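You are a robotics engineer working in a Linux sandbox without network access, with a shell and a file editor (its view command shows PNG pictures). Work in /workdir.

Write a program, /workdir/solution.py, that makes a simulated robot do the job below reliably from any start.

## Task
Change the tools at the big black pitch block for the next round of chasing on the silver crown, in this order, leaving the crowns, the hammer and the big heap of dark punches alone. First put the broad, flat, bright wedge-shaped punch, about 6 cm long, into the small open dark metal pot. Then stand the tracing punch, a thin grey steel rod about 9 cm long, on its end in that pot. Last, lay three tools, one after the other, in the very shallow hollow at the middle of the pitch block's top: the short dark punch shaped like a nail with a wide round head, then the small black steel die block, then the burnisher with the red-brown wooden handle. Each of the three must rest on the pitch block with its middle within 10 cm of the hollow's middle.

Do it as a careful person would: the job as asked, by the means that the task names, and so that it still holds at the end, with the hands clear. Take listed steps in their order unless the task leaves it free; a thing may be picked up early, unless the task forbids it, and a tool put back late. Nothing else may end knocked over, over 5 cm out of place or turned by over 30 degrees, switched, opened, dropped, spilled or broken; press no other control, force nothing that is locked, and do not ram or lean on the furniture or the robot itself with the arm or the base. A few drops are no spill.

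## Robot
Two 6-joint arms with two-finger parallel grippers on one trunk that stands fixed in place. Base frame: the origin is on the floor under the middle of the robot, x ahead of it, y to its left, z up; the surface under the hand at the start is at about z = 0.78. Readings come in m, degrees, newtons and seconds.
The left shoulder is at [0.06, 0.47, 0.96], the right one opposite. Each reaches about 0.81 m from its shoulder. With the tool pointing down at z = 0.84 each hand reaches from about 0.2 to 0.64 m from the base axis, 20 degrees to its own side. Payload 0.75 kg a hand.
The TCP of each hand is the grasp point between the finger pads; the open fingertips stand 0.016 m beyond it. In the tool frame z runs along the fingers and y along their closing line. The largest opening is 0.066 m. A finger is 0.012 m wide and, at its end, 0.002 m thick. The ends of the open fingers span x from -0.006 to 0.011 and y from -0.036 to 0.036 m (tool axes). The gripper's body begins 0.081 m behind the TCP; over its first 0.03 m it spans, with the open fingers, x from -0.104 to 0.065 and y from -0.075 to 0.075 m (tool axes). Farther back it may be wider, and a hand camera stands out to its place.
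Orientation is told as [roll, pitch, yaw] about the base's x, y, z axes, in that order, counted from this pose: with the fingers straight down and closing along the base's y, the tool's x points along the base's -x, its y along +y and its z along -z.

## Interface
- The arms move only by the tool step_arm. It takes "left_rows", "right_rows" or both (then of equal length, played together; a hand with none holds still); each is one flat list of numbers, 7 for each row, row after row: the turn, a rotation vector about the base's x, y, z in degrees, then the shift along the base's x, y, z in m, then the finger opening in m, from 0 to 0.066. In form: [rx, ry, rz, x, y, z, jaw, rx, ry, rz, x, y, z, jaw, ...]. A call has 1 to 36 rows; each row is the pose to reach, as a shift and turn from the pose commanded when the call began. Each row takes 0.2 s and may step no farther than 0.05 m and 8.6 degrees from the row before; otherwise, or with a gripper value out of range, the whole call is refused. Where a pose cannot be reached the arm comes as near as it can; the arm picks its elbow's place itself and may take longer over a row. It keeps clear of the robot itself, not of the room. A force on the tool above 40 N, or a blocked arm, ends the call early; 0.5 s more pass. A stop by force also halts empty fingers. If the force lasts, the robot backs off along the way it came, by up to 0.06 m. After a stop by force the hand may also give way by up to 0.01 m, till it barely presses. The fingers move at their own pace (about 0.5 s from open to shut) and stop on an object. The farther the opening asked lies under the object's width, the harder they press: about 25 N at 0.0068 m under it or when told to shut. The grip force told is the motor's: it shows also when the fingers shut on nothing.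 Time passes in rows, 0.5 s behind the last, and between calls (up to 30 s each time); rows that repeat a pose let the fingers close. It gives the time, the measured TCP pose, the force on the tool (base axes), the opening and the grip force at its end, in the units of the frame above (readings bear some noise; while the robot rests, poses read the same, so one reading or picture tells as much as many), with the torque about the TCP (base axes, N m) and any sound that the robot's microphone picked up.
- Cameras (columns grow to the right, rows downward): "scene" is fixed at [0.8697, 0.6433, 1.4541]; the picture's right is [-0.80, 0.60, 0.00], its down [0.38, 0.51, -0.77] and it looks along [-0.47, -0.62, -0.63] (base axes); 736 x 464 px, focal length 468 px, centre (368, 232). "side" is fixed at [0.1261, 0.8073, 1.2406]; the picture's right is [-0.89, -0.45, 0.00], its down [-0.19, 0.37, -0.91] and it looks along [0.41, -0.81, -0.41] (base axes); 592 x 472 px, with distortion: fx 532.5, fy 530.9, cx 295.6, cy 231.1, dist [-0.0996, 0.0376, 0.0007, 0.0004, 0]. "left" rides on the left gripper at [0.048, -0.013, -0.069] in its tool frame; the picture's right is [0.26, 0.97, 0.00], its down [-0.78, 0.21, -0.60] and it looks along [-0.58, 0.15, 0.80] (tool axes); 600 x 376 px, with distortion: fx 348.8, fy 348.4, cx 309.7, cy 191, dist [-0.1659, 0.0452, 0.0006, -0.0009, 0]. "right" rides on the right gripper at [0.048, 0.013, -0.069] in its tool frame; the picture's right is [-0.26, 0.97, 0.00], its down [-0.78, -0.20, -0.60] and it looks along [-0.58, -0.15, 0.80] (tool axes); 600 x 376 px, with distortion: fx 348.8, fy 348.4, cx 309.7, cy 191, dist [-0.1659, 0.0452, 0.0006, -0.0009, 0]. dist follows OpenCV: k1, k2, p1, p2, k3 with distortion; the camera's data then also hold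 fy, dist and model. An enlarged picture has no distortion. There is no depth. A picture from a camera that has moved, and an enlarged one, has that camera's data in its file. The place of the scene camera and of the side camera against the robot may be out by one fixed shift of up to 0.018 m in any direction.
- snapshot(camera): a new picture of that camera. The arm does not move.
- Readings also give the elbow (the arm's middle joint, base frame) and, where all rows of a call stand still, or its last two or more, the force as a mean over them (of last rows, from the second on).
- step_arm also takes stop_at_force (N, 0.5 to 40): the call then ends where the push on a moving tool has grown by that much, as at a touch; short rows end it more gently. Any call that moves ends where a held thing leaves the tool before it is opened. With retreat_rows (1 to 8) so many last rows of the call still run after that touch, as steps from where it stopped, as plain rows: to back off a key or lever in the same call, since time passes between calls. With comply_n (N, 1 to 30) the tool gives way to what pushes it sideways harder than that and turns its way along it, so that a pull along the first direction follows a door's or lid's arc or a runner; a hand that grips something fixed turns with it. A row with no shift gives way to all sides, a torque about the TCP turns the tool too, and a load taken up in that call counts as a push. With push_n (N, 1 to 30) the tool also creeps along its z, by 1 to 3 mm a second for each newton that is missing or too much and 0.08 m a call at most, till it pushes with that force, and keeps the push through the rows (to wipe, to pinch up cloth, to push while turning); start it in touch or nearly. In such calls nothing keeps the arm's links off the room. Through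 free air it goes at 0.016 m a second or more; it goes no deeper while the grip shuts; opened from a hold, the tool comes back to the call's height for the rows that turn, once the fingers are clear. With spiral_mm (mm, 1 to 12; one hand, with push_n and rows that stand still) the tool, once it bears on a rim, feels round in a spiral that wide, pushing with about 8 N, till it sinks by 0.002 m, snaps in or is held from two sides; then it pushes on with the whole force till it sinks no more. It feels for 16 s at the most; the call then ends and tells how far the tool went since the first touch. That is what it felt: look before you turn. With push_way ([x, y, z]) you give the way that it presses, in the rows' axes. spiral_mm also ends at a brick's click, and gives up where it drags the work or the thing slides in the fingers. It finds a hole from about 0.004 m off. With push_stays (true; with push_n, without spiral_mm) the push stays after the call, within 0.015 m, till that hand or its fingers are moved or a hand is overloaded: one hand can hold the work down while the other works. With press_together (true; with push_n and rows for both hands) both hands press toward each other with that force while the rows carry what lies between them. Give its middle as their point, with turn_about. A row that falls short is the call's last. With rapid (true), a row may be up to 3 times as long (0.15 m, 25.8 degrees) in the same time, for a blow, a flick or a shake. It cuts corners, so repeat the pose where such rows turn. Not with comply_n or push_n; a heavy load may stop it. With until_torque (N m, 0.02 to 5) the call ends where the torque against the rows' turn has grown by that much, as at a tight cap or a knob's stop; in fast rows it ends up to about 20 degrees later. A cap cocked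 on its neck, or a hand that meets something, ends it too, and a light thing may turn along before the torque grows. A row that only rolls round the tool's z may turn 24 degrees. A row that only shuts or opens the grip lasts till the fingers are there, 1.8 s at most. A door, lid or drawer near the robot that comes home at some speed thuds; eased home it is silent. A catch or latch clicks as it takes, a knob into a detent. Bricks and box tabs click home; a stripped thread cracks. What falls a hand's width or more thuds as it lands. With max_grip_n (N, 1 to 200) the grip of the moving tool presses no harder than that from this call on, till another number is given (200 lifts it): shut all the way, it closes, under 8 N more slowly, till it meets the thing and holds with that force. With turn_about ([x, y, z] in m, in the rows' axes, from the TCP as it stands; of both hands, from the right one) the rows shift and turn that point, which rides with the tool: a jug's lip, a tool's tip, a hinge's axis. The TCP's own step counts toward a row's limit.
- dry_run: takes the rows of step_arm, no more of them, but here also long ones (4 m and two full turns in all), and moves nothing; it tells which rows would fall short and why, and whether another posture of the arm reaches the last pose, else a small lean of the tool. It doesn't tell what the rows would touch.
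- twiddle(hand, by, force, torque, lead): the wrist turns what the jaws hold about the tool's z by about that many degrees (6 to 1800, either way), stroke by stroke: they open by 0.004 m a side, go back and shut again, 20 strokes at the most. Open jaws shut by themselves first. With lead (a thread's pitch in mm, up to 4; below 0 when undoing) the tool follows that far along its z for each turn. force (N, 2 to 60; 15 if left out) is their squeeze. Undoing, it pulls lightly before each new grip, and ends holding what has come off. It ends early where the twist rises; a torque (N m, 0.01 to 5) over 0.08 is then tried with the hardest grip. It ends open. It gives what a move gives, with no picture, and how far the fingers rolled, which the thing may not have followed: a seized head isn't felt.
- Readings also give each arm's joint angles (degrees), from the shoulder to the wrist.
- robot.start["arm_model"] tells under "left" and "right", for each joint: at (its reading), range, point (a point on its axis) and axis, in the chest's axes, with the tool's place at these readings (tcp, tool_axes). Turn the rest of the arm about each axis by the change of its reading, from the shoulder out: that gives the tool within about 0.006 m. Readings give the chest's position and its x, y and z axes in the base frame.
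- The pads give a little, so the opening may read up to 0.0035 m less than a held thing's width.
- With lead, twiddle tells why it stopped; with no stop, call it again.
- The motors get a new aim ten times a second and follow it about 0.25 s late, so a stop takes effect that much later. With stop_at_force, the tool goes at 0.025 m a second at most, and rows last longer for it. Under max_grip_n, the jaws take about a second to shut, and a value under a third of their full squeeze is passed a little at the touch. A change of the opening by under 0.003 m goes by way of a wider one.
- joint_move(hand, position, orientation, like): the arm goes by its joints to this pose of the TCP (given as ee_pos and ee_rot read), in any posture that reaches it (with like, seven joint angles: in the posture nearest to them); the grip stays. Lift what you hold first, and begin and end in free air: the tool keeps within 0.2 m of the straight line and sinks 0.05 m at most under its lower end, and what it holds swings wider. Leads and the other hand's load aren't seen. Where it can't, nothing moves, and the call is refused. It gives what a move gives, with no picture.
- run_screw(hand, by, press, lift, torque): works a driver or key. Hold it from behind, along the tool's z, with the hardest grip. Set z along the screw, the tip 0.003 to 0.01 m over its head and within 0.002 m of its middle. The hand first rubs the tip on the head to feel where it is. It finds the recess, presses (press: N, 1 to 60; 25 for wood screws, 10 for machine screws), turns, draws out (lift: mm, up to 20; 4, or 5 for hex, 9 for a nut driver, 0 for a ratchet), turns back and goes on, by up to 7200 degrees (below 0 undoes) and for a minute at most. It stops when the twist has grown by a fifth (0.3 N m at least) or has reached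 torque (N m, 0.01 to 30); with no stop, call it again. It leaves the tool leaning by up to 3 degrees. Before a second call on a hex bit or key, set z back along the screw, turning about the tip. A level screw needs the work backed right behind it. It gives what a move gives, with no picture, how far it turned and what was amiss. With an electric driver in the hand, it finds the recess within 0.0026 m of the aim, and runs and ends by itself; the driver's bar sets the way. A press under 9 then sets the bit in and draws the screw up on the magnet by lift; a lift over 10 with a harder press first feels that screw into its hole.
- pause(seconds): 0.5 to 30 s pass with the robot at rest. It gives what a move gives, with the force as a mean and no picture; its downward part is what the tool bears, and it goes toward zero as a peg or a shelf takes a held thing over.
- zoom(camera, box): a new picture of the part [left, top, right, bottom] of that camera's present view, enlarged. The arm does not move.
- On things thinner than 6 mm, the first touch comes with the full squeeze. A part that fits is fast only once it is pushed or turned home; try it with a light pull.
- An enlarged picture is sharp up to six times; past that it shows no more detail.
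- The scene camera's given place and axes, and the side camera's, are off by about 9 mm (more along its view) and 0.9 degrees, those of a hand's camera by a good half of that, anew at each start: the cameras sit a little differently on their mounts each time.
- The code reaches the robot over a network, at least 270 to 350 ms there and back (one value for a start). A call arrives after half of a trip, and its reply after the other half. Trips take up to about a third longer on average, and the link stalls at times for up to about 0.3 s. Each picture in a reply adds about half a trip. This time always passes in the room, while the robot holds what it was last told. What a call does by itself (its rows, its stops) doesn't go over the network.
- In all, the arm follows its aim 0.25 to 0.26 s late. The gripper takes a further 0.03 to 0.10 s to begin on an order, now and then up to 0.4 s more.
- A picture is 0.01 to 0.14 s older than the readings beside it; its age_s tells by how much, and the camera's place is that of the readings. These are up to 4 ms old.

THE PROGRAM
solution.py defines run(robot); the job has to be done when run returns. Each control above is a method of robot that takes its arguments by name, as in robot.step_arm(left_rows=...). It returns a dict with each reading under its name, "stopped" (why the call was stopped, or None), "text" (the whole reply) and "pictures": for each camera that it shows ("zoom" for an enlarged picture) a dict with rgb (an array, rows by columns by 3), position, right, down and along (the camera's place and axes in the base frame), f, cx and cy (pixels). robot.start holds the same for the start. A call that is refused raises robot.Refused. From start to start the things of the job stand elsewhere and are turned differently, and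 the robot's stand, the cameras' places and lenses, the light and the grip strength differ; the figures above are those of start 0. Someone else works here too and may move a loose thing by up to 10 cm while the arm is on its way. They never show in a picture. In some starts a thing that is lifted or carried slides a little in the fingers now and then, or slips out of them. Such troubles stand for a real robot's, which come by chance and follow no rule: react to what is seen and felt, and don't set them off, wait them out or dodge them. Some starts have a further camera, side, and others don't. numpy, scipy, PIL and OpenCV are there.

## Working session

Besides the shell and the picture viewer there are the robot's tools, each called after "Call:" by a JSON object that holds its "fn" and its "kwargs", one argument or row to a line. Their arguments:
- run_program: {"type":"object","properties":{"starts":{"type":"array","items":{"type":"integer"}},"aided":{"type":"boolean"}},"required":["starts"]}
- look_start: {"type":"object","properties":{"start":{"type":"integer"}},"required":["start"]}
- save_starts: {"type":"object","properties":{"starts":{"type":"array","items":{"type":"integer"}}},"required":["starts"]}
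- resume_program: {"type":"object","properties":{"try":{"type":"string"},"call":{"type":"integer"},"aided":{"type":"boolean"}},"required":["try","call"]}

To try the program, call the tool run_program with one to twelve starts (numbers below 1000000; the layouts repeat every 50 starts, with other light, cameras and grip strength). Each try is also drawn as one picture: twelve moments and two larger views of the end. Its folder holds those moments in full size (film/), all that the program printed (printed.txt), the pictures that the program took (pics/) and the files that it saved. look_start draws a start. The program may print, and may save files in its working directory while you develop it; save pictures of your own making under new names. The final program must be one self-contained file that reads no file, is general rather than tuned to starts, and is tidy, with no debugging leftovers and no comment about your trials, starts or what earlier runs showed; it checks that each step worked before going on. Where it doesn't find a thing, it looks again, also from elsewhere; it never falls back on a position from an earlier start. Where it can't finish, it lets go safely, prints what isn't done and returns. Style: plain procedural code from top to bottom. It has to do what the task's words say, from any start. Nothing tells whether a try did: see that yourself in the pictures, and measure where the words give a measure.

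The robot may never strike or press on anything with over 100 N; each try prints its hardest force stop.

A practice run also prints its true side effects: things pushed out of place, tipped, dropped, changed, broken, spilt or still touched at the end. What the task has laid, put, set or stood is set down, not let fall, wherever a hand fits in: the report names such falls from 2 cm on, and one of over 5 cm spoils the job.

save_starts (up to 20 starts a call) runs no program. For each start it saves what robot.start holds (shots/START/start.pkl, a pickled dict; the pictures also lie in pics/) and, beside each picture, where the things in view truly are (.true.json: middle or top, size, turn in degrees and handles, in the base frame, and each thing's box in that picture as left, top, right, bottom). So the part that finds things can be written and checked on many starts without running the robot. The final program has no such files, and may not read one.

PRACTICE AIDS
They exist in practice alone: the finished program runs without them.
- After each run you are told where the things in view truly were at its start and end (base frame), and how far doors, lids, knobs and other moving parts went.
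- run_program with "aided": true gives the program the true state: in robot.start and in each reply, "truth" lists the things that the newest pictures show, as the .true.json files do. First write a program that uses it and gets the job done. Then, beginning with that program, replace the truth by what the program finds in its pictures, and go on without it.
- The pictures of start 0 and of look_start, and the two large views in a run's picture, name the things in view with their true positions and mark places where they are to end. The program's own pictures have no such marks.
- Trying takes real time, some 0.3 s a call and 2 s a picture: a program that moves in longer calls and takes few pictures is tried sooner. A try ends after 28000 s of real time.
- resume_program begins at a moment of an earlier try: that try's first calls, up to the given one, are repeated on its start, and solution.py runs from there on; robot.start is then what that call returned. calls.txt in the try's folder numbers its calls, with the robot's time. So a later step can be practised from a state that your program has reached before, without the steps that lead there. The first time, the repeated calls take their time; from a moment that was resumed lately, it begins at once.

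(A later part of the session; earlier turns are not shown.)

```bash
cd /workdir && cat src/b_vision.py src/c_plan.py
```

```text
# ---------------------------------------------------------------- shapes

BENCH = 0.78
HOLLOW = 0.843
BLOCK_TOP = 0.851
POT_RADIUS, POT_HEIGHT, POT_DEPTH = 0.031, 0.055, 0.051
ROUND = [(1, 0.2), (0.85, 0.57), (0.57, 0.85), (0.2, 1)]
SQUARE = [(1, 0.65), (0.75, 1)]
BLOCK_RADII = np.array([201, 200, 196, 194, 196, 200, 206, 215, 226, 240, 259, 274, 270, 254, 245, 243, 246, 254, 262,
                        274, 290, 304, 308, 301, 290, 276, 264, 238, 208, 196, 199, 207, 207, 206, 205, 204, 201]) / 1000
BLOCK_INSETS, BLOCK_LEVELS = np.array([0, 0.0005, 0.005, 0.016, 0.034, 0.06]), np.array([BENCH, 0.803, 0.815, 0.83, 0.841, BLOCK_TOP])


def loft(sections, corners, droop=0.0):
    """A lying tool's surface as rings of points, from (place along it, half width, half height) in mm; its tip is at +x."""
    ring = np.array([(a * y, b * z) for y, z in corners for a in (-1, 1) for b in (-1, 1)])
    rings = np.array([np.c_[np.full(len(ring), x), ring * (w, h)] for x, w, h in sections]) / 1000
    return rings @ turn("y", droop).T


def pot_rings():
    """The pot's outside about the middle of its rim."""
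    rim = turn("z", np.arange(0, 360, 10))[:, :, 0] * (POT_RADIUS + 0.002)
    return np.array([rim, rim - POT_HEIGHT * UP])


def block_rings():
    """The pitch block as upright sections that run outward from the middle of its hollow."""
    radii = np.c_[BLOCK_RADII[:, None] - BLOCK_INSETS, np.zeros(len(BLOCK_RADII))]
    spokes = turn("z", np.linspace(0, 360, len(BLOCK_RADII)))[:, None, :, 0]
    return spokes * radii[..., None] + np.r_[BLOCK_LEVELS, HOLLOW][:, None] * UP


SHAPES = {
    "pot": pot_rings(),
    "broad punch": loft([(-31, 6, 2.5), (-29, 9.5, 4.5), (-27, 7.5, 3), (-3, 6.8, 3), (12, 8.6, 2), (31, 9.3, 0.7)], SQUARE, 2),
    "tracing punch": loft([(-40, 3, 2.5), (-38, 5.3, 4.5), (-35, 4, 3), (15, 3.9, 3), (40, 3, 1)], SQUARE, 2),
    "nail punch": loft([(-14.5, 2, 2), (-12.8, 5.5, 5.5), (-10.5, 7.6, 7.6), (-7.5, 3.5, 3.5), (5, 3.5, 3.5), (14.5, 1.7, 1.7)], ROUND, 12),
    "die block": loft([(-11.5, 8.3, 6.8), (-10.3, 9.5, 8), (10.3, 9.5, 8), (11.5, 8.3, 6.8)], SQUARE),
    "burnisher": loft([(-78.5, 5, 5), (-73, 10, 10), (-48, 10, 10), (2, 7, 7)], ROUND, 3),
}
# Weights of the logarithms of red, green and blue that tell a thing from the pitch, and grey steel from the bench.
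TINTS = {"broad punch": (-8, 18, -10), "tracing punch": (-8, 18, -10), "nail punch": (3, 7, -10), "die block": (4, 8, -12),
         "burnisher": (2.5, -2.5, 0)}
BENCH_TINTS = {"broad punch": (-20, 20, 0), "tracing punch": (-20, 20, 0), "die block": (-8, 4, 4)}


def placed(rings, pose):
    """Points of a shape at pose = (x, y, z, yaw)."""
    return rings @ turn("z", pose[3]).T + pose[:3]


def inside_block(block, points):
    """How far points lie inside the block's outline, seen from above; below zero outside it."""
    offset = points[..., :2] - block[:2]
    angle = np.degrees(np.arctan2(offset[..., 1], offset[..., 0])) - block[3]
    return np.interp(angle % 360, np.linspace(0, 360, len(BLOCK_RADII)), BLOCK_RADII) - length(offset)


def in_hollow(block, points):
    return (np.abs((points[..., :2] - block[:2]) @ turn("z", block[3])[:2, :2]) < (0.045, 0.085)).all(-1)


def ground(block, points):
    """The height of the bench or the block under points."""
    if block is None:
        return np.full(points.shape[:-1], BENCH)
    return np.where(in_hollow(block, points), HOLLOW, np.interp(inside_block(block, points), BLOCK_INSETS, BLOCK_LEVELS))


# ---------------------------------------------------------------- pictures

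def take_view(arm):
    return make_view(arm, arm.robot.snapshot(camera=arm.name)["pictures"][arm.name])


def make_view(arm, pic):
    """A hand camera's picture with the joint readings that go with it."""
    axes = np.array([pic["right"], pic["down"], pic["along"]]).T @ arm.camera_axes.T
    view = SimpleNamespace(arm=arm, told=inverse(arm, pic["position"] - axes @ arm.camera_told, axes), jaw=arm.width,
                           rgb=pic["rgb"].astype(np.float32), dist=np.array(pic["dist"]) * [1, 1, 0, 0, 0],
                           matrix=np.array([[pic["f"], 0, pic["cx"] - 0.5], [0, pic["fy"], pic["cy"] - 0.5], [0, 0, 1]]))
    correct_view(view)
    return view


def camera_pose(arm, told, errors):
    pos, axes = forward(arm, told + errors[:6])
    return pos + axes @ (arm.camera_pos + errors[9:] / 1000), axes @ turn("xyz", *errors[6:9]) @ arm.camera_axes


def correct_view(view):
    """Brings a view's camera pose up to date with the calibration, and masks the fingers out."""
    view.pos, view.axes = camera_pose(view.arm, view.told, view.arm.errors)
    pos, axes = forward(view.arm, view.told + view.arm.errors[:6])
    hidden = sum(fill(project(view, pos + finger_rings(view.jaw, side) @ axes.T), view.rgb.shape[:2]) for side in (-1, 1))
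    view.clear = 1 - cv2.dilate((hidden > 0).astype(np.float32), disc(6))


def finger_rings(jaw, side):
    return FINGERTIP + np.array([[(x * (0.005 + 0.25 * b), side * (jaw / 2 + y * (0.002 + 0.45 * b)), -b) for x in (-1, 1) for y in (0, 1)]
                                 for b in np.arange(0, 0.075, 0.01)])


def project(view, points):
    """Pixels of points; those behind or far beside the camera land outside the picture."""
    local = (points - view.pos) @ view.axes
    flat = np.clip(local[..., :2] / np.maximum(local[..., 2:], 1e-6), -3, 3)
    r2 = np.minimum((flat ** 2).sum(-1, keepdims=True), 2.0)
    return flat * (1 + view.dist[0] * r2 + view.dist[1] * r2 ** 2) * np.diag(view.matrix)[:2] + view.matrix[:2, 2]


def onto(view, points, z):
    """Where the camera's lines of sight through these points meet a level plane."""
    return view.pos[:2] + (points[..., :2] - view.pos[:2]) * (z - view.pos[2]) / (points[..., 2:] - view.pos[2])


def sample(view, image, points, beyond=0.0):
    return cv2.remap(image, project(view, points).astype(np.float32), None, cv2.INTER_LINEAR, borderValue=beyond)


def level_grid(centre, half, z, cell):
    steps = np.arange(-half, half, cell)
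    return np.stack(np.broadcast_arrays(centre[0] + steps, centre[1] + steps[:, None], z), -1)


def disc(radius):
    size = 2 * max(int(round(radius)), 1) + 1
    return cv2.getStructuringElement(cv2.MORPH_ELLIPSE, (size, size))


def fill(rings, size):
    """The silhouette of a shape whose rings are given in pixels."""
    fine = (np.clip(rings, -3000, 3000) * 2 + 0.5) * 16
    canvas = np.zeros(np.multiply(size, 2), np.uint8)
    for pair in np.concatenate([fine[:-1], fine[1:]], 1).astype(np.int32):
        cv2.fillConvexPoly(canvas, cv2.convexHull(pair), 255, cv2.LINE_8, 4)
    return cv2.resize(canvas, tuple(size[::-1]), interpolation=cv2.INTER_AREA).astype(np.float32) / 255


def lightness(view):
    """Brightness as a share of the bench's."""
    grey = view.rgb.mean(-1)
    return grey / max(float(np.percentile(grey, 95)), 140.0)


def cue(view, name, on_block):
    """How much each pixel looks like the thing: by its tint and glint on the pitch, by its darkness and tint on the bench."""
    grey, colour = view.rgb.mean(-1) + 8, np.log(view.rgb + 8)
    if on_block or name == "burnisher":
        return colour @ np.float32(TINTS[name]) + (name != "burnisher") * np.maximum(grey - 160, 0) / 128
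    darkness = -np.log(np.maximum(grey, 0.3 * cv2.GaussianBlur(cv2.dilate(grey, np.ones((41, 41))), (0, 0), 10))) / 0.7
    return darkness + colour @ np.float32(BENCH_TINTS.get(name, (0, 0, 0)))


def bare(block, view, on_block):
    """Which pixels show the block's top, or else may show the bench."""
    if block is None:
        return view.clear > 0.99
    covered = fill(project(view, placed(block_rings(), block)), view.clear.shape)
    return view.clear * (cv2.erode(covered, disc(6)) if on_block else 1 - cv2.dilate(covered, disc(4))) > 0.99


def likeness(shape, image):
    """The correlation of a silhouette with a cue, lessened where the cue's contrast is faint."""
    if len(shape) < 20:
        return 0.0
    shape, image = shape - shape.mean(), image - image.mean()
    return float(shape @ image / (np.sqrt((shape @ shape) * (image @ image + 0.012 * len(image))) + 1e-9))


def fit_silhouette(view, image, shape_at, start, steps, cost=lambda values: 0.0):
    """Varies the values that place a shape till it covers the cue best.

    The result tells the likeness, the values, the share of the shape's place that is in sight, and the likeness
    over wider surroundings, which is low where the match is only a piece of something larger.
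    """
    points = shape_at(start)
    band = min(0.005 * view.matrix[0, 0] / length(points.mean((0, 1)) - view.pos), 12)
    pixels = project(view, points).reshape(-1, 2)
    low = np.clip(pixels.min(0) - 3 * band - 4, -40, 700).astype(int)
    size = (np.clip(pixels.max(0) + 3 * band + 4, -39, 701).astype(int) - low)[::-1]
    image = cv2.warpAffine(image, np.c_[np.eye(2), -low], tuple(size[::-1].tolist()), flags=cv2.INTER_NEAREST, borderValue=np.nan)
    clear = np.isfinite(image)
    draw = lambda values: fill(project(view, shape_at(values)) - low, size)
    around = lambda shape, width: cv2.dilate(shape, disc(width)) > 0.5
    near = around(draw(start), band) & clear
    result = minimize(lambda values: cost(values) - likeness(draw(values)[near], image[near]), start, method="Nelder-Mead",
                      options=dict(initial_simplex=np.r_[[start], start + steps], maxfev=25 * len(start), xatol=1, fatol=4e-4))
    shape = draw(result.x)
    tight, wide = around(shape, band / 2), around(shape, 2.5 * band) & clear
    return SimpleNamespace(score=-result.fun, pose=result.x, seen=clear[tight].sum() / max(tight.sum(), 1),
                           alone=likeness(shape[wide], image[wide]), view=view)


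def likely_poses(view, image, rings, grid, count):
    """The best matches of a lying shape's silhouette on a level grid, over all yaws."""
    plan = sample(view, image, grid, np.nan)
    weight = (np.isfinite(plan) & (length(grid - view.pos) < 0.6)).astype(np.float32)
    if weight.sum() < 50:
        return []
    plan, cell, middle = np.nan_to_num(plan - np.nanmean(plan)) * weight, grid[0, 1, 0] - grid[0, 0, 0], np.median(grid[weight > 0], 0)
    offset = (rings[..., 0].max() + rings[..., 0].min()) / 2 * np.array([1, 0, 0])
    best, yaws = np.zeros_like(plan), np.zeros_like(plan)
    for yaw in np.arange(0, 180, min(0.8 / np.ptp(rings[..., 0]), 30)):
        outline = (onto(view, placed(rings - offset, np.r_[middle, yaw]), middle[2]) - middle[:2]) / cell
        half = int(min(np.abs(outline).max(), 70) + 0.005 / cell) + 1
        shape = fill(outline + half, (2 * half + 1,) * 2)
        near = cv2.dilate((shape > 0.3).astype(np.float32), disc(0.005 / cell))
        count_near, count_in, sum_near, sum_in, squares = (
            cv2.filter2D(a, -1, b, borderType=cv2.BORDER_CONSTANT) + 1e-3
            for a, b in ((weight, near), (weight, shape), (plan, near), (plan, shape), (plan * plan, near)))
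        spread = (count_in - count_in ** 2 / count_near) * (squares - sum_near ** 2 / count_near + 0.012 * count_near)
        score = (sum_in - count_in * sum_near / count_near) / np.sqrt(np.maximum(spread, 1e-3))
        score = np.where((count_in > 0.7 * shape.sum()) & (count_near > 0.6 * near.sum()), score * (count_near / near.sum()) ** 0.5, 0)
        yaws, best = np.where(score > best, yaw, yaws), np.maximum(score, best)
    peaks = np.argwhere((best == ndimage.maximum_filter(best, int(0.8 * np.ptp(rings[..., 0]) / cell))) & (best > 0.35))
    peaks = sorted(map(tuple, peaks), key=lambda peak: -best[peak])[:count]
    return [[np.r_[grid[peak] - turn("z", yaw) @ offset, yaw] for yaw in (yaws[peak], yaws[peak] + 180)] for peak in peaks]


def fit_lying(view, image, rings, starts):
    """Fits a lying shape from the better of some starting poses."""
    z = starts[0][2]

    def refine(pose):
        steps = np.array([[0.002, 0, 0, 0], [0, 0.002, 0, 0], [*(pose[:3] - view.pos) * 0.03, 0], [0, 0, 0, 0.25 / np.ptp(rings[..., 0])]])
        return fit_silhouette(view, image, lambda p: placed(rings, p), pose, steps, lambda p: (max(abs(p[2] - z) - 0.014, 0) / 0.03) ** 2)

    return refine(max(map(refine, starts), key=lambda match: match.score).pose)


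def fit_rim(view, middle):
    """Fits the inner edge of the pot's rim. Returns the share of it that was found, and its middle."""
    spokes = turn("z", np.arange(0, 360, 4))[:, :, 0]
    light = cv2.GaussianBlur(np.log(view.rgb.mean(-1) + 10), (0, 0), 0.6)
    z = middle[2]
    for reach in (0.006, 0.004, 0.003):
        points = middle + spokes[:, None] * (POT_RADIUS + np.arange(-reach, reach, 0.0002))[:, None]
        rise = ndimage.gaussian_filter1d(sample(view, light, points), 1.5, axis=1, order=1, mode="nearest")
        first = np.argmax((rise > 0.55 * rise.max(1, keepdims=True)) & (rise >= np.roll(rise, -1, 1)), 1)
        seen = (sample(view, view.clear, points).min(1) > 0.99) & (rise.max(1) > 0.012)
        if seen.sum() < 15:
            return 0.0, middle
        edge = points[np.arange(len(spokes)), first][seen]
        misses = lambda m: length(onto(view, edge, m[2]) - m[:2]) - POT_RADIUS
        middle = least_squares(lambda m: np.r_[misses(m), (m[2] - z) * 0.02], middle, loss="cauchy", f_scale=0.0004).x
    return np.sum(np.abs(misses(middle)) < 0.0009) / len(spokes), middle


def detect(block, view, name, on_block, centre, half):
    """The matches of a thing within a square of the bench or of the block's top."""
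    rings, wide = SHAPES[name], half > 0.08
    z = (BLOCK_TOP if on_block else BENCH) - rings[..., 2].min()
    grid = level_grid(centre, half + 0.6 * np.ptp(rings[..., 0]), z, 0.002 if wide else 0.0012)
    image = np.where(bare(block, view, on_block), cue(view, name, on_block), np.float32("nan"))
    matches = []
    for starts in likely_poses(view, image, rings, grid, 4 if wide else 2):
        if name == "die block":
            starts[1][3] -= 90
        match = fit_lying(view, image, rings, starts[:1] if name == "pot" else starts)
        if name == "broad punch" and 0.45 < match.score < 0.75:
            on_edge = fit_lying(view, image, rings[..., [0, 2, 1]], starts)
            match = on_edge if on_edge.score > max(match.score, 0.75) else match
        if name == "pot":
            rims = [fit_rim(view, middle) for middle in (match.pose[:3], starts[0][:3], np.r_[centre[:2], z])]
            match.alone, match.pose[:3] = max(rims, key=lambda rim: rim[0])
        matches.append(match)
    return matches


def find_fingertips(arm, views):
    """Places the camera against the fingertips, which are the pixels that stay dark in all of the open hand's views."""
    grey = np.max([view.rgb.mean(-1) for view in views], 0)
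    pixels = np.stack(np.indices(grey.shape)[::-1], -1).reshape(-1, 1, 2).astype(np.float32)
    flat = cv2.undistortPoints(pixels, views[0].matrix, views[0].dist).reshape(grey.shape + (2,))
    sight = np.dstack([flat, np.ones_like(grey)]) @ arm.camera_axes.T
    sight /= sight[..., 2:]
    labels, _ = ndimage.label(grey < 0.55 * np.percentile(grey, 85))
    tips = []
    for side, corner in ((-1, labels[-100:, :100]), (1, labels[-100:, -100:])):
        finger = sight[labels == np.bincount(corner.ravel(), minlength=2)[1:].argmax() + 1]
        tips.append(finger[np.argmax(finger[:, 0] - 0.5 * side * finger[:, 1])])
    found = FINGERTIP + (0.005, 0, 0) - np.mean(tips, 0) * views[0].jaw / max(tips[1][1] - tips[0][1], 0.01)
    if length(found - arm.camera_told) < 0.014:
        arm.camera_pos = found
    for view in views:
        correct_view(view)


def find_block(views, block=None):
    """Fits the block's outline to the dark parts of the views. Returns the middle of its hollow and its yaw as a pose."""
    darks = [np.tanh((0.55 - lightness(view)) * 8) for view in views]
    if block is None:
        grid, around = level_grid((0.55, 0), 0.6, 0.81, 0.006), level_grid((0, 0), 0.363, 0.81, 0.006)
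        weights = [sample(view, view.clear, grid) / length(grid - view.pos) ** 4 for view in views]
        plan = sum(sample(view, dark, grid) * w for view, dark, w in zip(views, darks, weights)) / (sum(weights) + 2)
        matches = []
        for yaw in range(0, 360, 6):
            inside = inside_block(np.array([0, 0, 0, yaw]), around)
            score = cv2.filter2D(plan, -1, np.sign(inside) * (np.abs(inside) < 0.03), borderType=cv2.BORDER_CONSTANT)
            matches.append((score.max(), *grid.reshape(-1, 3)[score.argmax(), :2], 0, yaw))
        block = np.array(max(matches)[1:])
    rings = block_rings()
    for band in (12, 6):
        draw = lambda view, pose: fill(project(view, placed(rings, pose)) / 2, np.array(view.clear.shape) // 2)
        edges = [(cv2.morphologyEx(draw(view, block), cv2.MORPH_GRADIENT, disc(band)) > 0.5) & (view.clear[::2, ::2] > 0)
                 for view in views]
        misfit = lambda p: -sum(draw(view, np.insert(p, 2, 0))[edge] @ dark[::2, ::2][edge]
                                for view, edge, dark in zip(views, edges, darks))
        start = np.delete(block, 2)
        block = np.insert(minimize(misfit, start, method="Nelder-Mead", options=dict(
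            initial_simplex=np.r_[[start], start + np.diag([0.006, 0.006, 2])], maxfev=60)).x, 2, 0)
    return block


def find_specks(block, views):
    """Points of the small bright things that lie in and around the hollow."""
    grid = level_grid(block, 0.1, HOLLOW, 0.001)
    shine = [cv2.dilate(cv2.morphologyEx(sample(view, np.log(view.rgb[..., :2].mean(-1) + 20), grid), cv2.MORPH_TOPHAT, disc(5)), disc(3))
             for view in views]
    shine = np.ma.masked_array(shine, [sample(view, view.clear, grid) < 0.99 for view in views])
    return grid[(np.ma.median(shine, 0).filled(0) > 0.58) & in_hollow(block, grid)][::8]


# ---------------------------------------------------------------- room for the hand

HAND_BODY = np.transpose(combinations([-0.104, -0.05, 0.01, 0.065], [-0.075, -0.025, 0.025, 0.075], [-0.081, -0.15]))
HAND_BODY = np.r_[HAND_BODY, [[0.052, 0, -0.06]]]


def fingertip_corners(jaw):
    return FINGERTIP + np.transpose(combinations([-0.005, 0.005], [-jaw / 2 - 0.002, jaw / 2 + 0.002], [0]))


def carried(pos, axes, points):
    """Points that ride with the tool, in the base frame."""
    return pos[..., None, :] + points @ back(axes)


def held_points(held):
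    return held.pos + surface_points(held.name) @ held.axes.T


def hand_points(arm):
    """The outermost points of a hand and its load, in the tool frame."""
    return np.r_[HAND_BODY, fingertip_corners(JAW_OPEN), held_points(arm.held) if arm.held else np.zeros((0, 3))]


def surface_points(name):
    rings = SHAPES[name]
    if name == "burnisher":
        rings = np.r_[rings, [rings[-1] * (0, 0.2, 0.2) + (0.078, 0, -0.005)]]
    steps = [np.linspace(a, b, int(length(a[0] - b[0]) / 0.008) + 2) for a, b in zip(rings[:-1, ::2], rings[1:, ::2])]
    return np.concatenate(steps).reshape(-1, 3)


def headroom(job, points):
    """How far the lowest of some points stays above the block, the pot with its punches, and flat things on the bench."""
    if job.block is None:
        return points[..., 2].min(-1) - 0.87
    roof = np.where(inside_block(job.block, points) > -0.012, 0.859, 0.802)
    if "pot" in job.things:
        roof = np.where(length(points[..., :2] - job.things["pot"].pose[:2]) < 0.055, 0.865, roof)
    return (points[..., 2] - roof).min(-1)


def obstacles(job, near, but):
    """Points on the block's sides and on the loose things around a place."""
    angles = np.arange(0, 360, 2.0)
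    radii = np.interp(angles, np.linspace(0, 360, len(BLOCK_RADII)), BLOCK_RADII)[:, None] - BLOCK_INSETS[:4]
    sides = turn("z", angles)[:, None, :, 0] * radii[..., None] + BLOCK_LEVELS[:4, None] * UP
    clouds = [placed(sides, job.block).reshape(-1, 3), job.specks]
    clouds += [placed(surface_points(name), thing.pose) for name, thing in job.things.items() if name != but]
    clouds += [job.things["pot"].pose[:3] + stance.points for stance in job.potted.values()]
    points = np.concatenate(clouds)
    return points[length(points - near) < 0.2]


def hand_gap(pos, axes, jaw, points):
    """How far the fingers and the hand's body stay from obstacle points."""
    x, y, z = np.moveaxis((points - pos[..., None, :]) @ axes, -1, 0)
    behind = FINGERTIP[2] - z
    outside = lambda *sides: length(np.maximum(np.stack(sides, -1), 0)) + np.minimum(np.max(sides, 0), 0)
    fingers = outside(-behind, np.abs(x - FINGERTIP[0]) - 0.005 - 0.25 * behind, np.abs(y) - jaw / 2 - 0.002 - 0.45 * behind, behind - 0.1)
    body = outside(z + 0.081, x - 0.065, -0.104 - x, np.abs(y) - 0.075, -0.25 - z)
    return np.minimum(fingers, body - 0.005).min(-1, initial=1.0)


def shortfall(value, wanted, least):
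    """A cost that is nil from the wanted value up, 1 at the least one, and endless below it."""
    return np.where(value < least, np.inf, (np.maximum(wanted - value, 0) / (wanted - least)) ** 2)


def reach_cost(arm, *poses):
    """The cost of some poses that follow each other closely: joints need room, and a stretched arm reads false forces."""
    qs = np.array([inverse(arm, pos, axes) for pos, axes in poses])
    cost = shortfall(joint_margin(qs).min(0), 14, 0) + 3 * shortfall(qs[..., 2].min(0), 42, JOINT_LOW[2])
    return np.where(np.ptp(qs, axis=0).max(-1) < 90, cost, np.inf)


def hand_cost(job, pos, axes, jaw, points):
    return (3 * shortfall(hand_gap(pos, axes, jaw, points), 0.018, 0.002)
            + shortfall(headroom(job, carried(pos, axes, HAND_BODY)), 0.02, 0.002))


def cheapest(costs, count):
    order = np.argsort(costs)[:count]
    return order[np.isfinite(costs[order])]


def travel(job, arm, pos, axes, jaw=None):
    """Goes up, across and down to a pose, as high as the hand and its load need."""
    points, share = hand_points(arm), np.linspace(0, 1, 31)[:, None]

    def upright(at, at_axes):
        lift = np.clip(0.88 - carried(at, at_axes, points)[:, 2].min(), 0, 0.11)
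        return np.clip(inverse(arm, at + share[::5] * lift * UP, at_axes), JOINT_LOW - 4, JOINT_HIGH + 4)

    rise, sink = upright(arm.pos, arm.axes), upright(pos, axes)[::-1]
    for bump in range(0, 33, 2):
        across = rise[-1] + share * (sink[0] - rise[-1]) + np.sin(np.pi * share) * [0, bump, 0, 0, 0, 0]
        room = headroom(job, carried(*forward(arm, across), points))
        if room.min() >= min(room[0], room[-1], 0.025) - 0.003:
            break
    return follow(arm, np.r_[rise[1:], across[1:], sink[1:]], jaw, 0.025 if arm.held else 0.04)


def park(job, arm):
    """Takes an arm to its own side, clear of the bench and of the other arm."""
    pos = arm.shoulder + (0.27, -0.03 * arm.side, 0.08)
    if length(arm.pos - pos) > 0.03:
        travel(job, arm, pos, tool_axes(0, 10))


def free_way(job, arm):
    park(job, job.arms[arm is job.arms[0]])


def facing(arm, target, distance, axes, loaded):
    """The TCP from which the camera sees a target between the open fingers, or clear above loaded ones."""
    sight = (-0.28, 0.07 * arm.side, 0.96) if loaded else (-0.45, 0.12 * arm.side, 0.885)
    return target - axes @ (distance * np.array(sight) + arm.camera_pos)


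def viewpoint(job, arm, target, distance, roll=None):
    """The cost and the pose of the best place from which the hand's camera looks steeply at a target."""
    outward = np.degrees(np.arctan2(*(target - arm.shoulder)[1::-1]))
    heading, tilt, rolls = combinations(outward + np.arange(-60, 61, 20), np.arange(-20, 56, 7.5), np.arange(-160, 181, 20))
    axes = tool_axes(heading, tilt, rolls)
    pos = facing(arm, target, distance, axes, arm.held)
    q, steepness = inverse(arm, pos, axes), (pos + axes @ arm.camera_pos - target)[:, 2] / distance
    cost = (5 * (1 - steepness) + np.abs(q - arm.q).max(-1) / 150 + shortfall(joint_margin(q), 12, 0)
            + shortfall(headroom(job, carried(pos, axes, hand_points(arm))), 0.04, 0.02)
            + shortfall(length(pos[:, :2]), 0.33, 0.27) + (0 if roll is None else np.abs(q[:, 5] - roll) / 25))
    best = np.argmin(cost)
    return cost[best], pos[best], axes[best]


def look_at(job, arm, target, distance, roll=None):
    """Takes a view of a target, from farther off where there is no room. Returns None if it is out of reach."""
    for farther in (0, 0.06, 0.14):
        cost, pos, axes = viewpoint(job, arm, np.array(target), distance + farther, roll)
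        if np.isfinite(cost):
            free_way(job, arm)
            travel(job, arm, pos, axes, None if arm.held else JAW_OPEN)
            return take_view(arm)
    return None
```

```bash
cd /workdir && cat src/d_scene.py
```

```text
# ---------------------------------------------------------------- where things are

ERROR_SPREAD = np.array([1.2, 0.8, 0.9, 2.5, 1.6, 2.2, 0.5, 0.5, 0.5, 1.0, 0.7, 1.5])
STEEL_TOOLS = ("broad punch", "tracing punch", "nail punch", "die block")
# What looks like a steel tool but lies farther than this from its last place belongs to the heap.
FARTHEST_STRAY = 0.55
CLOSE_LOOK = {"pot": 0.2, "broad punch": 0.19, "tracing punch": 0.19, "nail punch": 0.19, "die block": 0.19, "burnisher": 0.25}


def rest_height(job, name, point):
    return float(ground(job.block, point)) - SHAPES[name][..., 2].min()


def off_sight(view, seen, point):
    """How far a point lies from the line of sight through a seen one."""
    return length(np.cross(point[:3] - view.pos, seen[:3] - view.pos)) / length(seen[:3] - view.pos)


def note(job, name, match, gate):
    """Adds a sighting to a thing's record; a thing that is not where it was gets a new record."""
    thing, view, pose = job.things.get(name), match.view, match.pose
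    if thing is None or not thing.sightings or off_sight(view, pose, thing.pose) > gate:
        z = rest_height(job, name, pose[:3])
        thing = job.things[name] = SimpleNamespace(name=name, pose=np.r_[onto(view, pose[:3], z), z, pose[3]], sightings=[])
        job.records.append(thing)
    thing.sightings.append(SimpleNamespace(view=view, score=match.score, place=(pose[:3] - view.pos) @ view.axes,
                                           way=turn("z", pose[3])[:, 0] @ view.axes))


def calibrate(job):
    """Finds the errors of the arms, and the places of the things, with which all lines of sight meet."""
    seen = [[(i, s) for i, thing in enumerate(job.records) for s in thing.sightings if s.view.arm is arm] for arm in job.arms]
    seen = [(np.array([i for i, _ in pairs], int), np.reshape([s.view.told for _, s in pairs], (-1, 6)),
             np.reshape([s.place for _, s in pairs], (-1, 3))) for pairs in seen]
    heights = np.array([rest_height(job, thing.name, thing.pose[:3]) for thing in job.records])
    height_doubts = np.array([0.0008 if ground(job.block, thing.pose[:3]) == BENCH else 0.005 for thing in job.records])
    range_doubts = np.array([0.012 if thing.name == "pot" else 0.07 for thing in job.records])
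    usual = np.array([[-20, 70, 95, 0, 65, 0], [0, 50, 70, 0, 45, 0], [20, 70, 95, 0, 65, 0]])

    def misfit(values):
        places = values[24:].reshape(-1, 3) / 1000
        terms = [(places[:, 2] - heights) / height_doubts]
        for arm, errors, (index, told, local) in zip(job.arms, values[:24].reshape(2, 12), seen):
            pos, axes = camera_pose(arm, told, errors)
            expected, distance = turned(back(axes), places[index] - pos), length(local)[:, None]
            terms += [(expected[:, :2] * local[:, 2:] / expected[:, 2:] - local[:, :2]) / (0.0005 + 0.003 * distance),
                      (length(expected) / distance[:, 0] - 1) / range_doubts[index], errors / ERROR_SPREAD,
                      (forward(arm, usual + errors[:6])[0] - forward(arm, usual)[0]) / 0.007]
        return np.concatenate([term.ravel() for term in terms])

    values = np.concatenate([arm.errors for arm in job.arms] + [thing.pose[:3] * 1000 for thing in job.records])
    for loss in ("soft_l1", "cauchy"):
        values = least_squares(misfit, values, loss=loss, f_scale=2.0, ftol=1e-3, max_nfev=20).x
    for arm, errors in zip(job.arms, values[:24].reshape(2, 12)):
        arm.errors = errors
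        correct_arm(arm)
    for thing, place in zip(job.records, values[24:].reshape(-1, 3) / 1000):
        settle_pose(thing, place)


def settle_pose(thing, place):
    """Sets a thing on its newest line of sight, with its tip the way that most sightings say."""
    ways = []
    for sighting in thing.sightings:
        pos, axes = camera_pose(sighting.view.arm, sighting.view.told, sighting.view.arm.errors)
        ways.append(axes @ sighting.way * sighting.score ** 4 / length(sighting.place))
    sight = axes @ sighting.place / length(sighting.place)
    way = ways[-1] * np.sign(np.sum(ways, 0) @ ways[-1])
    thing.pose = np.r_[pos + sight * (sight @ (place - pos)), np.degrees(np.arctan2(way[1], way[0]))]


def spot_of(job, name, match):
    """Where a match lies on the bench or the block, seen from above."""
    return onto(match.view, match.pose[:3], rest_height(job, name, match.pose[:3]))


def seek(job, view, name, centre, half):
    """The fair matches of a thing in a view around a place, on the bench or on the block, the best first."""
    if view is None:
        return []
    inside = -np.inf if job.block is None or name == "pot" else inside_block(job.block, np.asarray(centre))
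    grounds = [on_block for on_block in (False, True) if (inside if on_block else -inside) > -half]
    matches = [match for on_block in grounds for match in detect(job.block, view, name, on_block, centre, half)]
    return sorted((match for match in matches if is_fair(name, match, half > 0.08)), key=lambda match: -match.score)


def is_fair(name, match, wide):
    """Whether a match is worth following up; one from a wide search has to be better."""
    if name == "pot":
        return match.score + match.alone > 1.05 and match.alone > (0.5 if wide else 0.35)
    return match.score > 0.62 and match.seen > (0.85 if wide else 0.7) and (match.alone > 0.6 or not wide)


def is_sure(job, name, match):
    """Whether a close match is good enough to show a thing at a new place."""
    return (match.alone > 0.6 if name == "pot" else match.score > 0.7) and not is_another(job, name, match)


def is_another(job, name, match):
    """Whether a match lies on another thing, or another of the steel tools fits it better."""
    if name not in STEEL_TOOLS:
        return False
    middle = match.pose[:3]
    for other, thing in job.things.items():
        if other not in STEEL_TOOLS and min(off_sight(match.view, middle, p) for p in placed(surface_points(other), thing.pose)) < 0.008:
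            return True
    rivals = [rival for other in STEEL_TOOLS if other != name and other not in job.potted
              for rival in seek(job, match.view, other, spot_of(job, name, match), 0.015)]
    return any(rival.score > match.score and off_sight(match.view, middle, rival.pose) < 0.025 for rival in rivals)


def survey(job):
    """Looks over the bench with both hands, calibrates them on what they see, and finds the block and the tools."""
    over_bench, over_block = [], []
    for arm in job.arms[::-1]:
        spots = [(0.44, 0.1, 0), (0.64, 0.1, 0), (0.55, 0.08, 80), (0.48, 0.1, 150), (0.64, 0.1, -80), (0.5, 0.08, -150)]
        views = [look_at(job, arm, (x, arm.shoulder[1] - y * arm.side, BENCH), 0.34, roll * arm.side) for x, y, roll in spots]
        views = [view for view in views if view]
        find_fingertips(arm, views)
        over_bench += views
        spots = [(0.5, 0.04, 0.42, -150), (0.48, 0.05, 0.3, -60), (0.5, 0.0, 0.36, 20)]
        over_block += filter(None, [look_at(job, arm, (x, y * arm.side, BLOCK_TOP), far, roll * arm.side) for x, y, far, roll in spots])
    for names, on_block, views in ((("burnisher", "pot"), False, over_bench), (("nail punch", "die block"), False, over_bench),
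                                   (("broad punch", "tracing punch"), True, over_block)):
        for name in names:
            first_sightings(job, name, on_block, views)
        if job.records:
            calibrate(job)
        for view in over_bench + over_block:
            correct_view(view)
        job.block = find_block(over_bench + over_block, job.block)
    job.specks = find_specks(job.block, over_block)


def first_sightings(job, name, on_block, views):
    """Takes the place at which the most views agree on a thing."""
    matches = [match for view in views
               for match in detect(job.block, view, name, on_block, (0.55, 0 if on_block else view.arm.shoulder[1] * 0.85), 0.27)]
    matches = sorted((match for match in matches if is_fair(name, match, True)), key=lambda match: -match.score)
    spots = [spot_of(job, name, match) for match in matches]
    groups = [{id(match.view): match for match, at in zip(matches[::-1], spots[::-1]) if length(at - spot) < 0.045} for spot in spots]
    groups = [sorted(group.values(), key=lambda match: -match.score) for group in groups]
    for group in sorted(groups, key=lambda group: -sum((match.score * match.alone) ** 4 for match in group)):
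        if not is_another(job, name, group[0]):
            for match in group:
                note(job, name, match, np.inf)
            return


def see(job, view, name):
    """Finds a thing in a view close to its last place and brings its pose up to date. Returns whether it was there."""
    place = job.things[name].pose
    for match in sorted(seek(job, view, name, place, 0.025), key=lambda match: off_sight(view, match.pose, place) > 0.008):
        if off_sight(view, match.pose, place) < 0.008 or is_sure(job, name, match):
            note(job, name, match, 0.01)
            calibrate(job)
            return True
    return False


def arm_for(job, place):
    return min(job.arms, key=lambda arm: length(arm.shoulder[:2] - place[:2]))


def search(job, name, last_place, all_over):
    """Looks for a thing around its last place and then, if asked, all over. Returns whether a close look confirmed it."""
    spots = job.block[:2] + np.transpose(combinations([-0.16, 0, 0.16], [-0.5, -0.34, -0.11, 0.11, 0.34, 0.48]))
    spots = spots[np.argsort(length(spots - last_place[:2]))] if all_over else []
    doubted = np.zeros((0, 2))
    for count, spot in enumerate([last_place[:2], last_place[:2], *spots]):
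        arm = arm_for(job, spot)
        view = look_at(job, arm, np.r_[spot, ground(job.block, spot)], 0.3, (-120, 0)[count % 2] * arm.side)
        for match in seek(job, view, name, spot, 0.2)[:3]:
            place = spot_of(job, name, match)
            doubts = np.sum(length(doubted - place) < 0.015)
            if doubts > 1 or (name in STEEL_TOOLS and length(place - last_place[:2]) > FARTHEST_STRAY) or is_another(job, name, match):
                continue
            close = look_at(job, arm_for(job, place), np.r_[place, match.pose[2]], CLOSE_LOOK[name] + 0.03 * doubts, (None, 60)[doubts])
            for second in seek(job, close, name, place, 0.025)[:1]:
                if is_sure(job, name, second):
                    note(job, name, second, 0)
                    calibrate(job)
                    return True
            doubted = np.r_[doubted, [place]]
    return False


def head_shows(job, view, head):
    """Whether the bright head of a punch shows against the pot's dark inside, close to a point."""
    if not see(job, view, "pot"):
        return False
    pot = job.things["pot"].pose[:3]
    grid = level_grid(pot, POT_RADIUS, pot[2], 0.001)
    mouth = length(grid - pot) < POT_RADIUS - 0.0015
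    light = sample(view, np.log(view.rgb.mean(-1) + 10), grid)
    shine = light - cv2.morphologyEx(np.where(mouth, light, light[mouth].min()), cv2.MORPH_OPEN, disc(7))
    return np.sum(shine[mouth & (length(grid[..., :2] - onto(view, head, pot[2])) < 0.012)] > 0.3) > 15


def misses_pot(job, view):
    """Whether the bench's warm colour shows beside the held punch, where the pot's grey mouth should be."""
    arm, size = view.arm, view.clear.shape
    mouth = fill(project(view, job.things["pot"].pose[:3] + 0.7 * SHAPES["pot"][[0, 0]]), size)
    punch = fill(project(view, carried(arm.pos, arm.axes, arm.held.pos + SHAPES[arm.held.name] @ arm.held.axes.T)), size)
    light, warmth = lightness(view), np.log((view.rgb[..., 0] + 8) / (view.rgb[..., 2] + 8))
    bench = (light > 0.4) & (warmth > 0.8 * np.median(warmth[light >= np.percentile(light, 85)]))
    return np.sum((mouth > cv2.dilate(punch, disc(15))) & bench) > 1500
```

Call:
{"fn": "run_program", "kwargs": {
  "starts": [28,324],
  "aided": false
}}

```text
start 28: the program ran to its end; ended at 425 s after 220 calls; force stops 0; side effects: none; picture: runs/048_start28/film.png
truly, at the start (base frame, m): broad punch middle [0.43, 0.08, 0.854], turned -90.0 degrees; punch pot middle [0.552, 0.431, 0.807], turned 144.0 degrees; tracing punch middle [0.39, -0.04, 0.854], turned -90.0 degrees; punch pot top [0.552, 0.431, 0.784], turned 144.0 degrees; doming punch middle [0.375, 0.345, 0.785], turned 143.0 degrees; pitch block hollow top [0.505, 0.022, 0.842], turned 90.0 degrees; steel die block middle [0.356, 0.417, 0.788], turned 151.0 degrees; burnisher middle [0.602, -0.473, 0.788], turned -48.0 degrees; pitch block middle [0.468, 0.023, 0.819], turned 90.0 degrees; scale tare button middle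 [0.544, 0.535, 0.799], slid to -0.0 (shut 0.0, open 0.002); far left upper drawer middle [0.427, 0.395, 0.637], slid to 0.0 (shut 0.0, open 0.34); scale middle [0.63, 0.59, 0.789], turned -90.0 degrees
truly, at the end (base frame, m): broad punch middle [0.561, 0.422, 0.812], turned 134.0 degrees; punch pot middle [0.552, 0.432, 0.807], turned 144.0 degrees; tracing punch middle [0.545, 0.454, 0.823], turned -95.0 degrees; punch pot top [0.552, 0.432, 0.784], turned 144.0 degrees; doming punch middle [0.51, 0.007, 0.848], turned 134.0 degrees; pitch block hollow top [0.505, 0.022, 0.842], turned 90.0 degrees; steel die block middle [0.516, 0.089, 0.85], turned -136.0 degrees; burnisher middle [0.511, -0.037, 0.86], turned 1.0 degrees; scale tare button middle [0.544, 0.535, 0.799], slid to -0.0 (shut 0.0, open 0.002); far left upper drawer middle [0.427, 0.395, 0.637], slid to 0.0 (shut 0.0, open 0.34); scale middle [0.63, 0.59, 0.789], turned -90.0 degrees
truly, parts that move: scale tare button slides from 0 (shut) to 2 (open) mm: -0 at the start, -0 to -0 on the way, -0 at the end; far left upper drawer slides from 0 (shut) to 340 (open) mm: 0 at the start, 0 to 0 on the way, 0 at the end; middle left upper drawer slides from 0 (shut) to 340 (open) mm: 0 at the start, 0 to 0 on the way, 0 at the end; middle left lower drawer slides from 0 (shut) to 340 (open) mm: 0 at the start, 0 to 0 on the way, 0 at the end
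All tools are changed.

start 324: the program ran to its end; ended at 474 s after 251 calls; force stops 0; side effects: none; picture: runs/048_start324/film.png
truly, at the start (base frame, m): broad punch middle [0.43, 0.13, 0.854], turned -90.0 degrees; punch pot middle [0.459, 0.485, 0.807], turned 108.0 degrees; tracing punch middle [0.39, 0.01, 0.854], turned -90.0 degrees; punch pot top [0.459, 0.485, 0.784], turned 108.0 degrees; doming punch middle [0.405, 0.384, 0.785], turned -113.0 degrees; pitch block hollow top [0.505, 0.072, 0.842], turned 90.0 degrees; steel die block middle [0.313, 0.407, 0.788], turned 41.0 degrees; burnisher middle [0.464, -0.325, 0.788], turned -86.0 degrees; pointed punch middle [0.675, -0.681, 0.782], turned 135.0 degrees; scale tare button middle [0.544, 0.585, 0.799], slid to -0.0 (shut 0.0, open 0.002); green plastic cap middle [0.723, -0.615, 0.785], turned -111.0 degrees; round punch middle [0.737, -0.579, 0.782], turned -99.0 degrees; liner punch middle [0.705, -0.658, 0.783], turned 162.0 degrees; round punch middle [0.746, -0.581, 0.784], turned -97.0 degrees; liner punch middle [0.725, -0.641, 0.783], turned -113.0 degrees
truly, at the end (base frame, m): broad punch middle [0.461, 0.47, 0.813], turned 98.0 degrees; punch pot middle [0.459, 0.486, 0.807], turned 108.0 degrees; tracing punch middle [0.46, 0.511, 0.824], turned -91.0 degrees; punch pot top [0.459, 0.486, 0.784], turned 108.0 degrees; doming punch middle [0.49, 0.062, 0.847], turned 164.0 degrees; pitch block hollow top [0.505, 0.072, 0.842], turned 90.0 degrees; steel die block middle [0.517, 0.139, 0.85], turned 135.0 degrees; burnisher middle [0.497, 0.003, 0.863], turned 30.0 degrees; scale tare button middle [0.544, 0.585, 0.799], slid to -0.0 (shut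 0.0, open 0.002); silver offcut middle [0.494, 0.105, 0.843], turned 90.0 degrees; scale middle [0.63, 0.64, 0.789], turned -90.0 degrees
truly, parts that move: scale tare button slides from 0 (shut) to 2 (open) mm: -0 at the start, -0 to -0 on the way, -0 at the end
All tools are changed.
```

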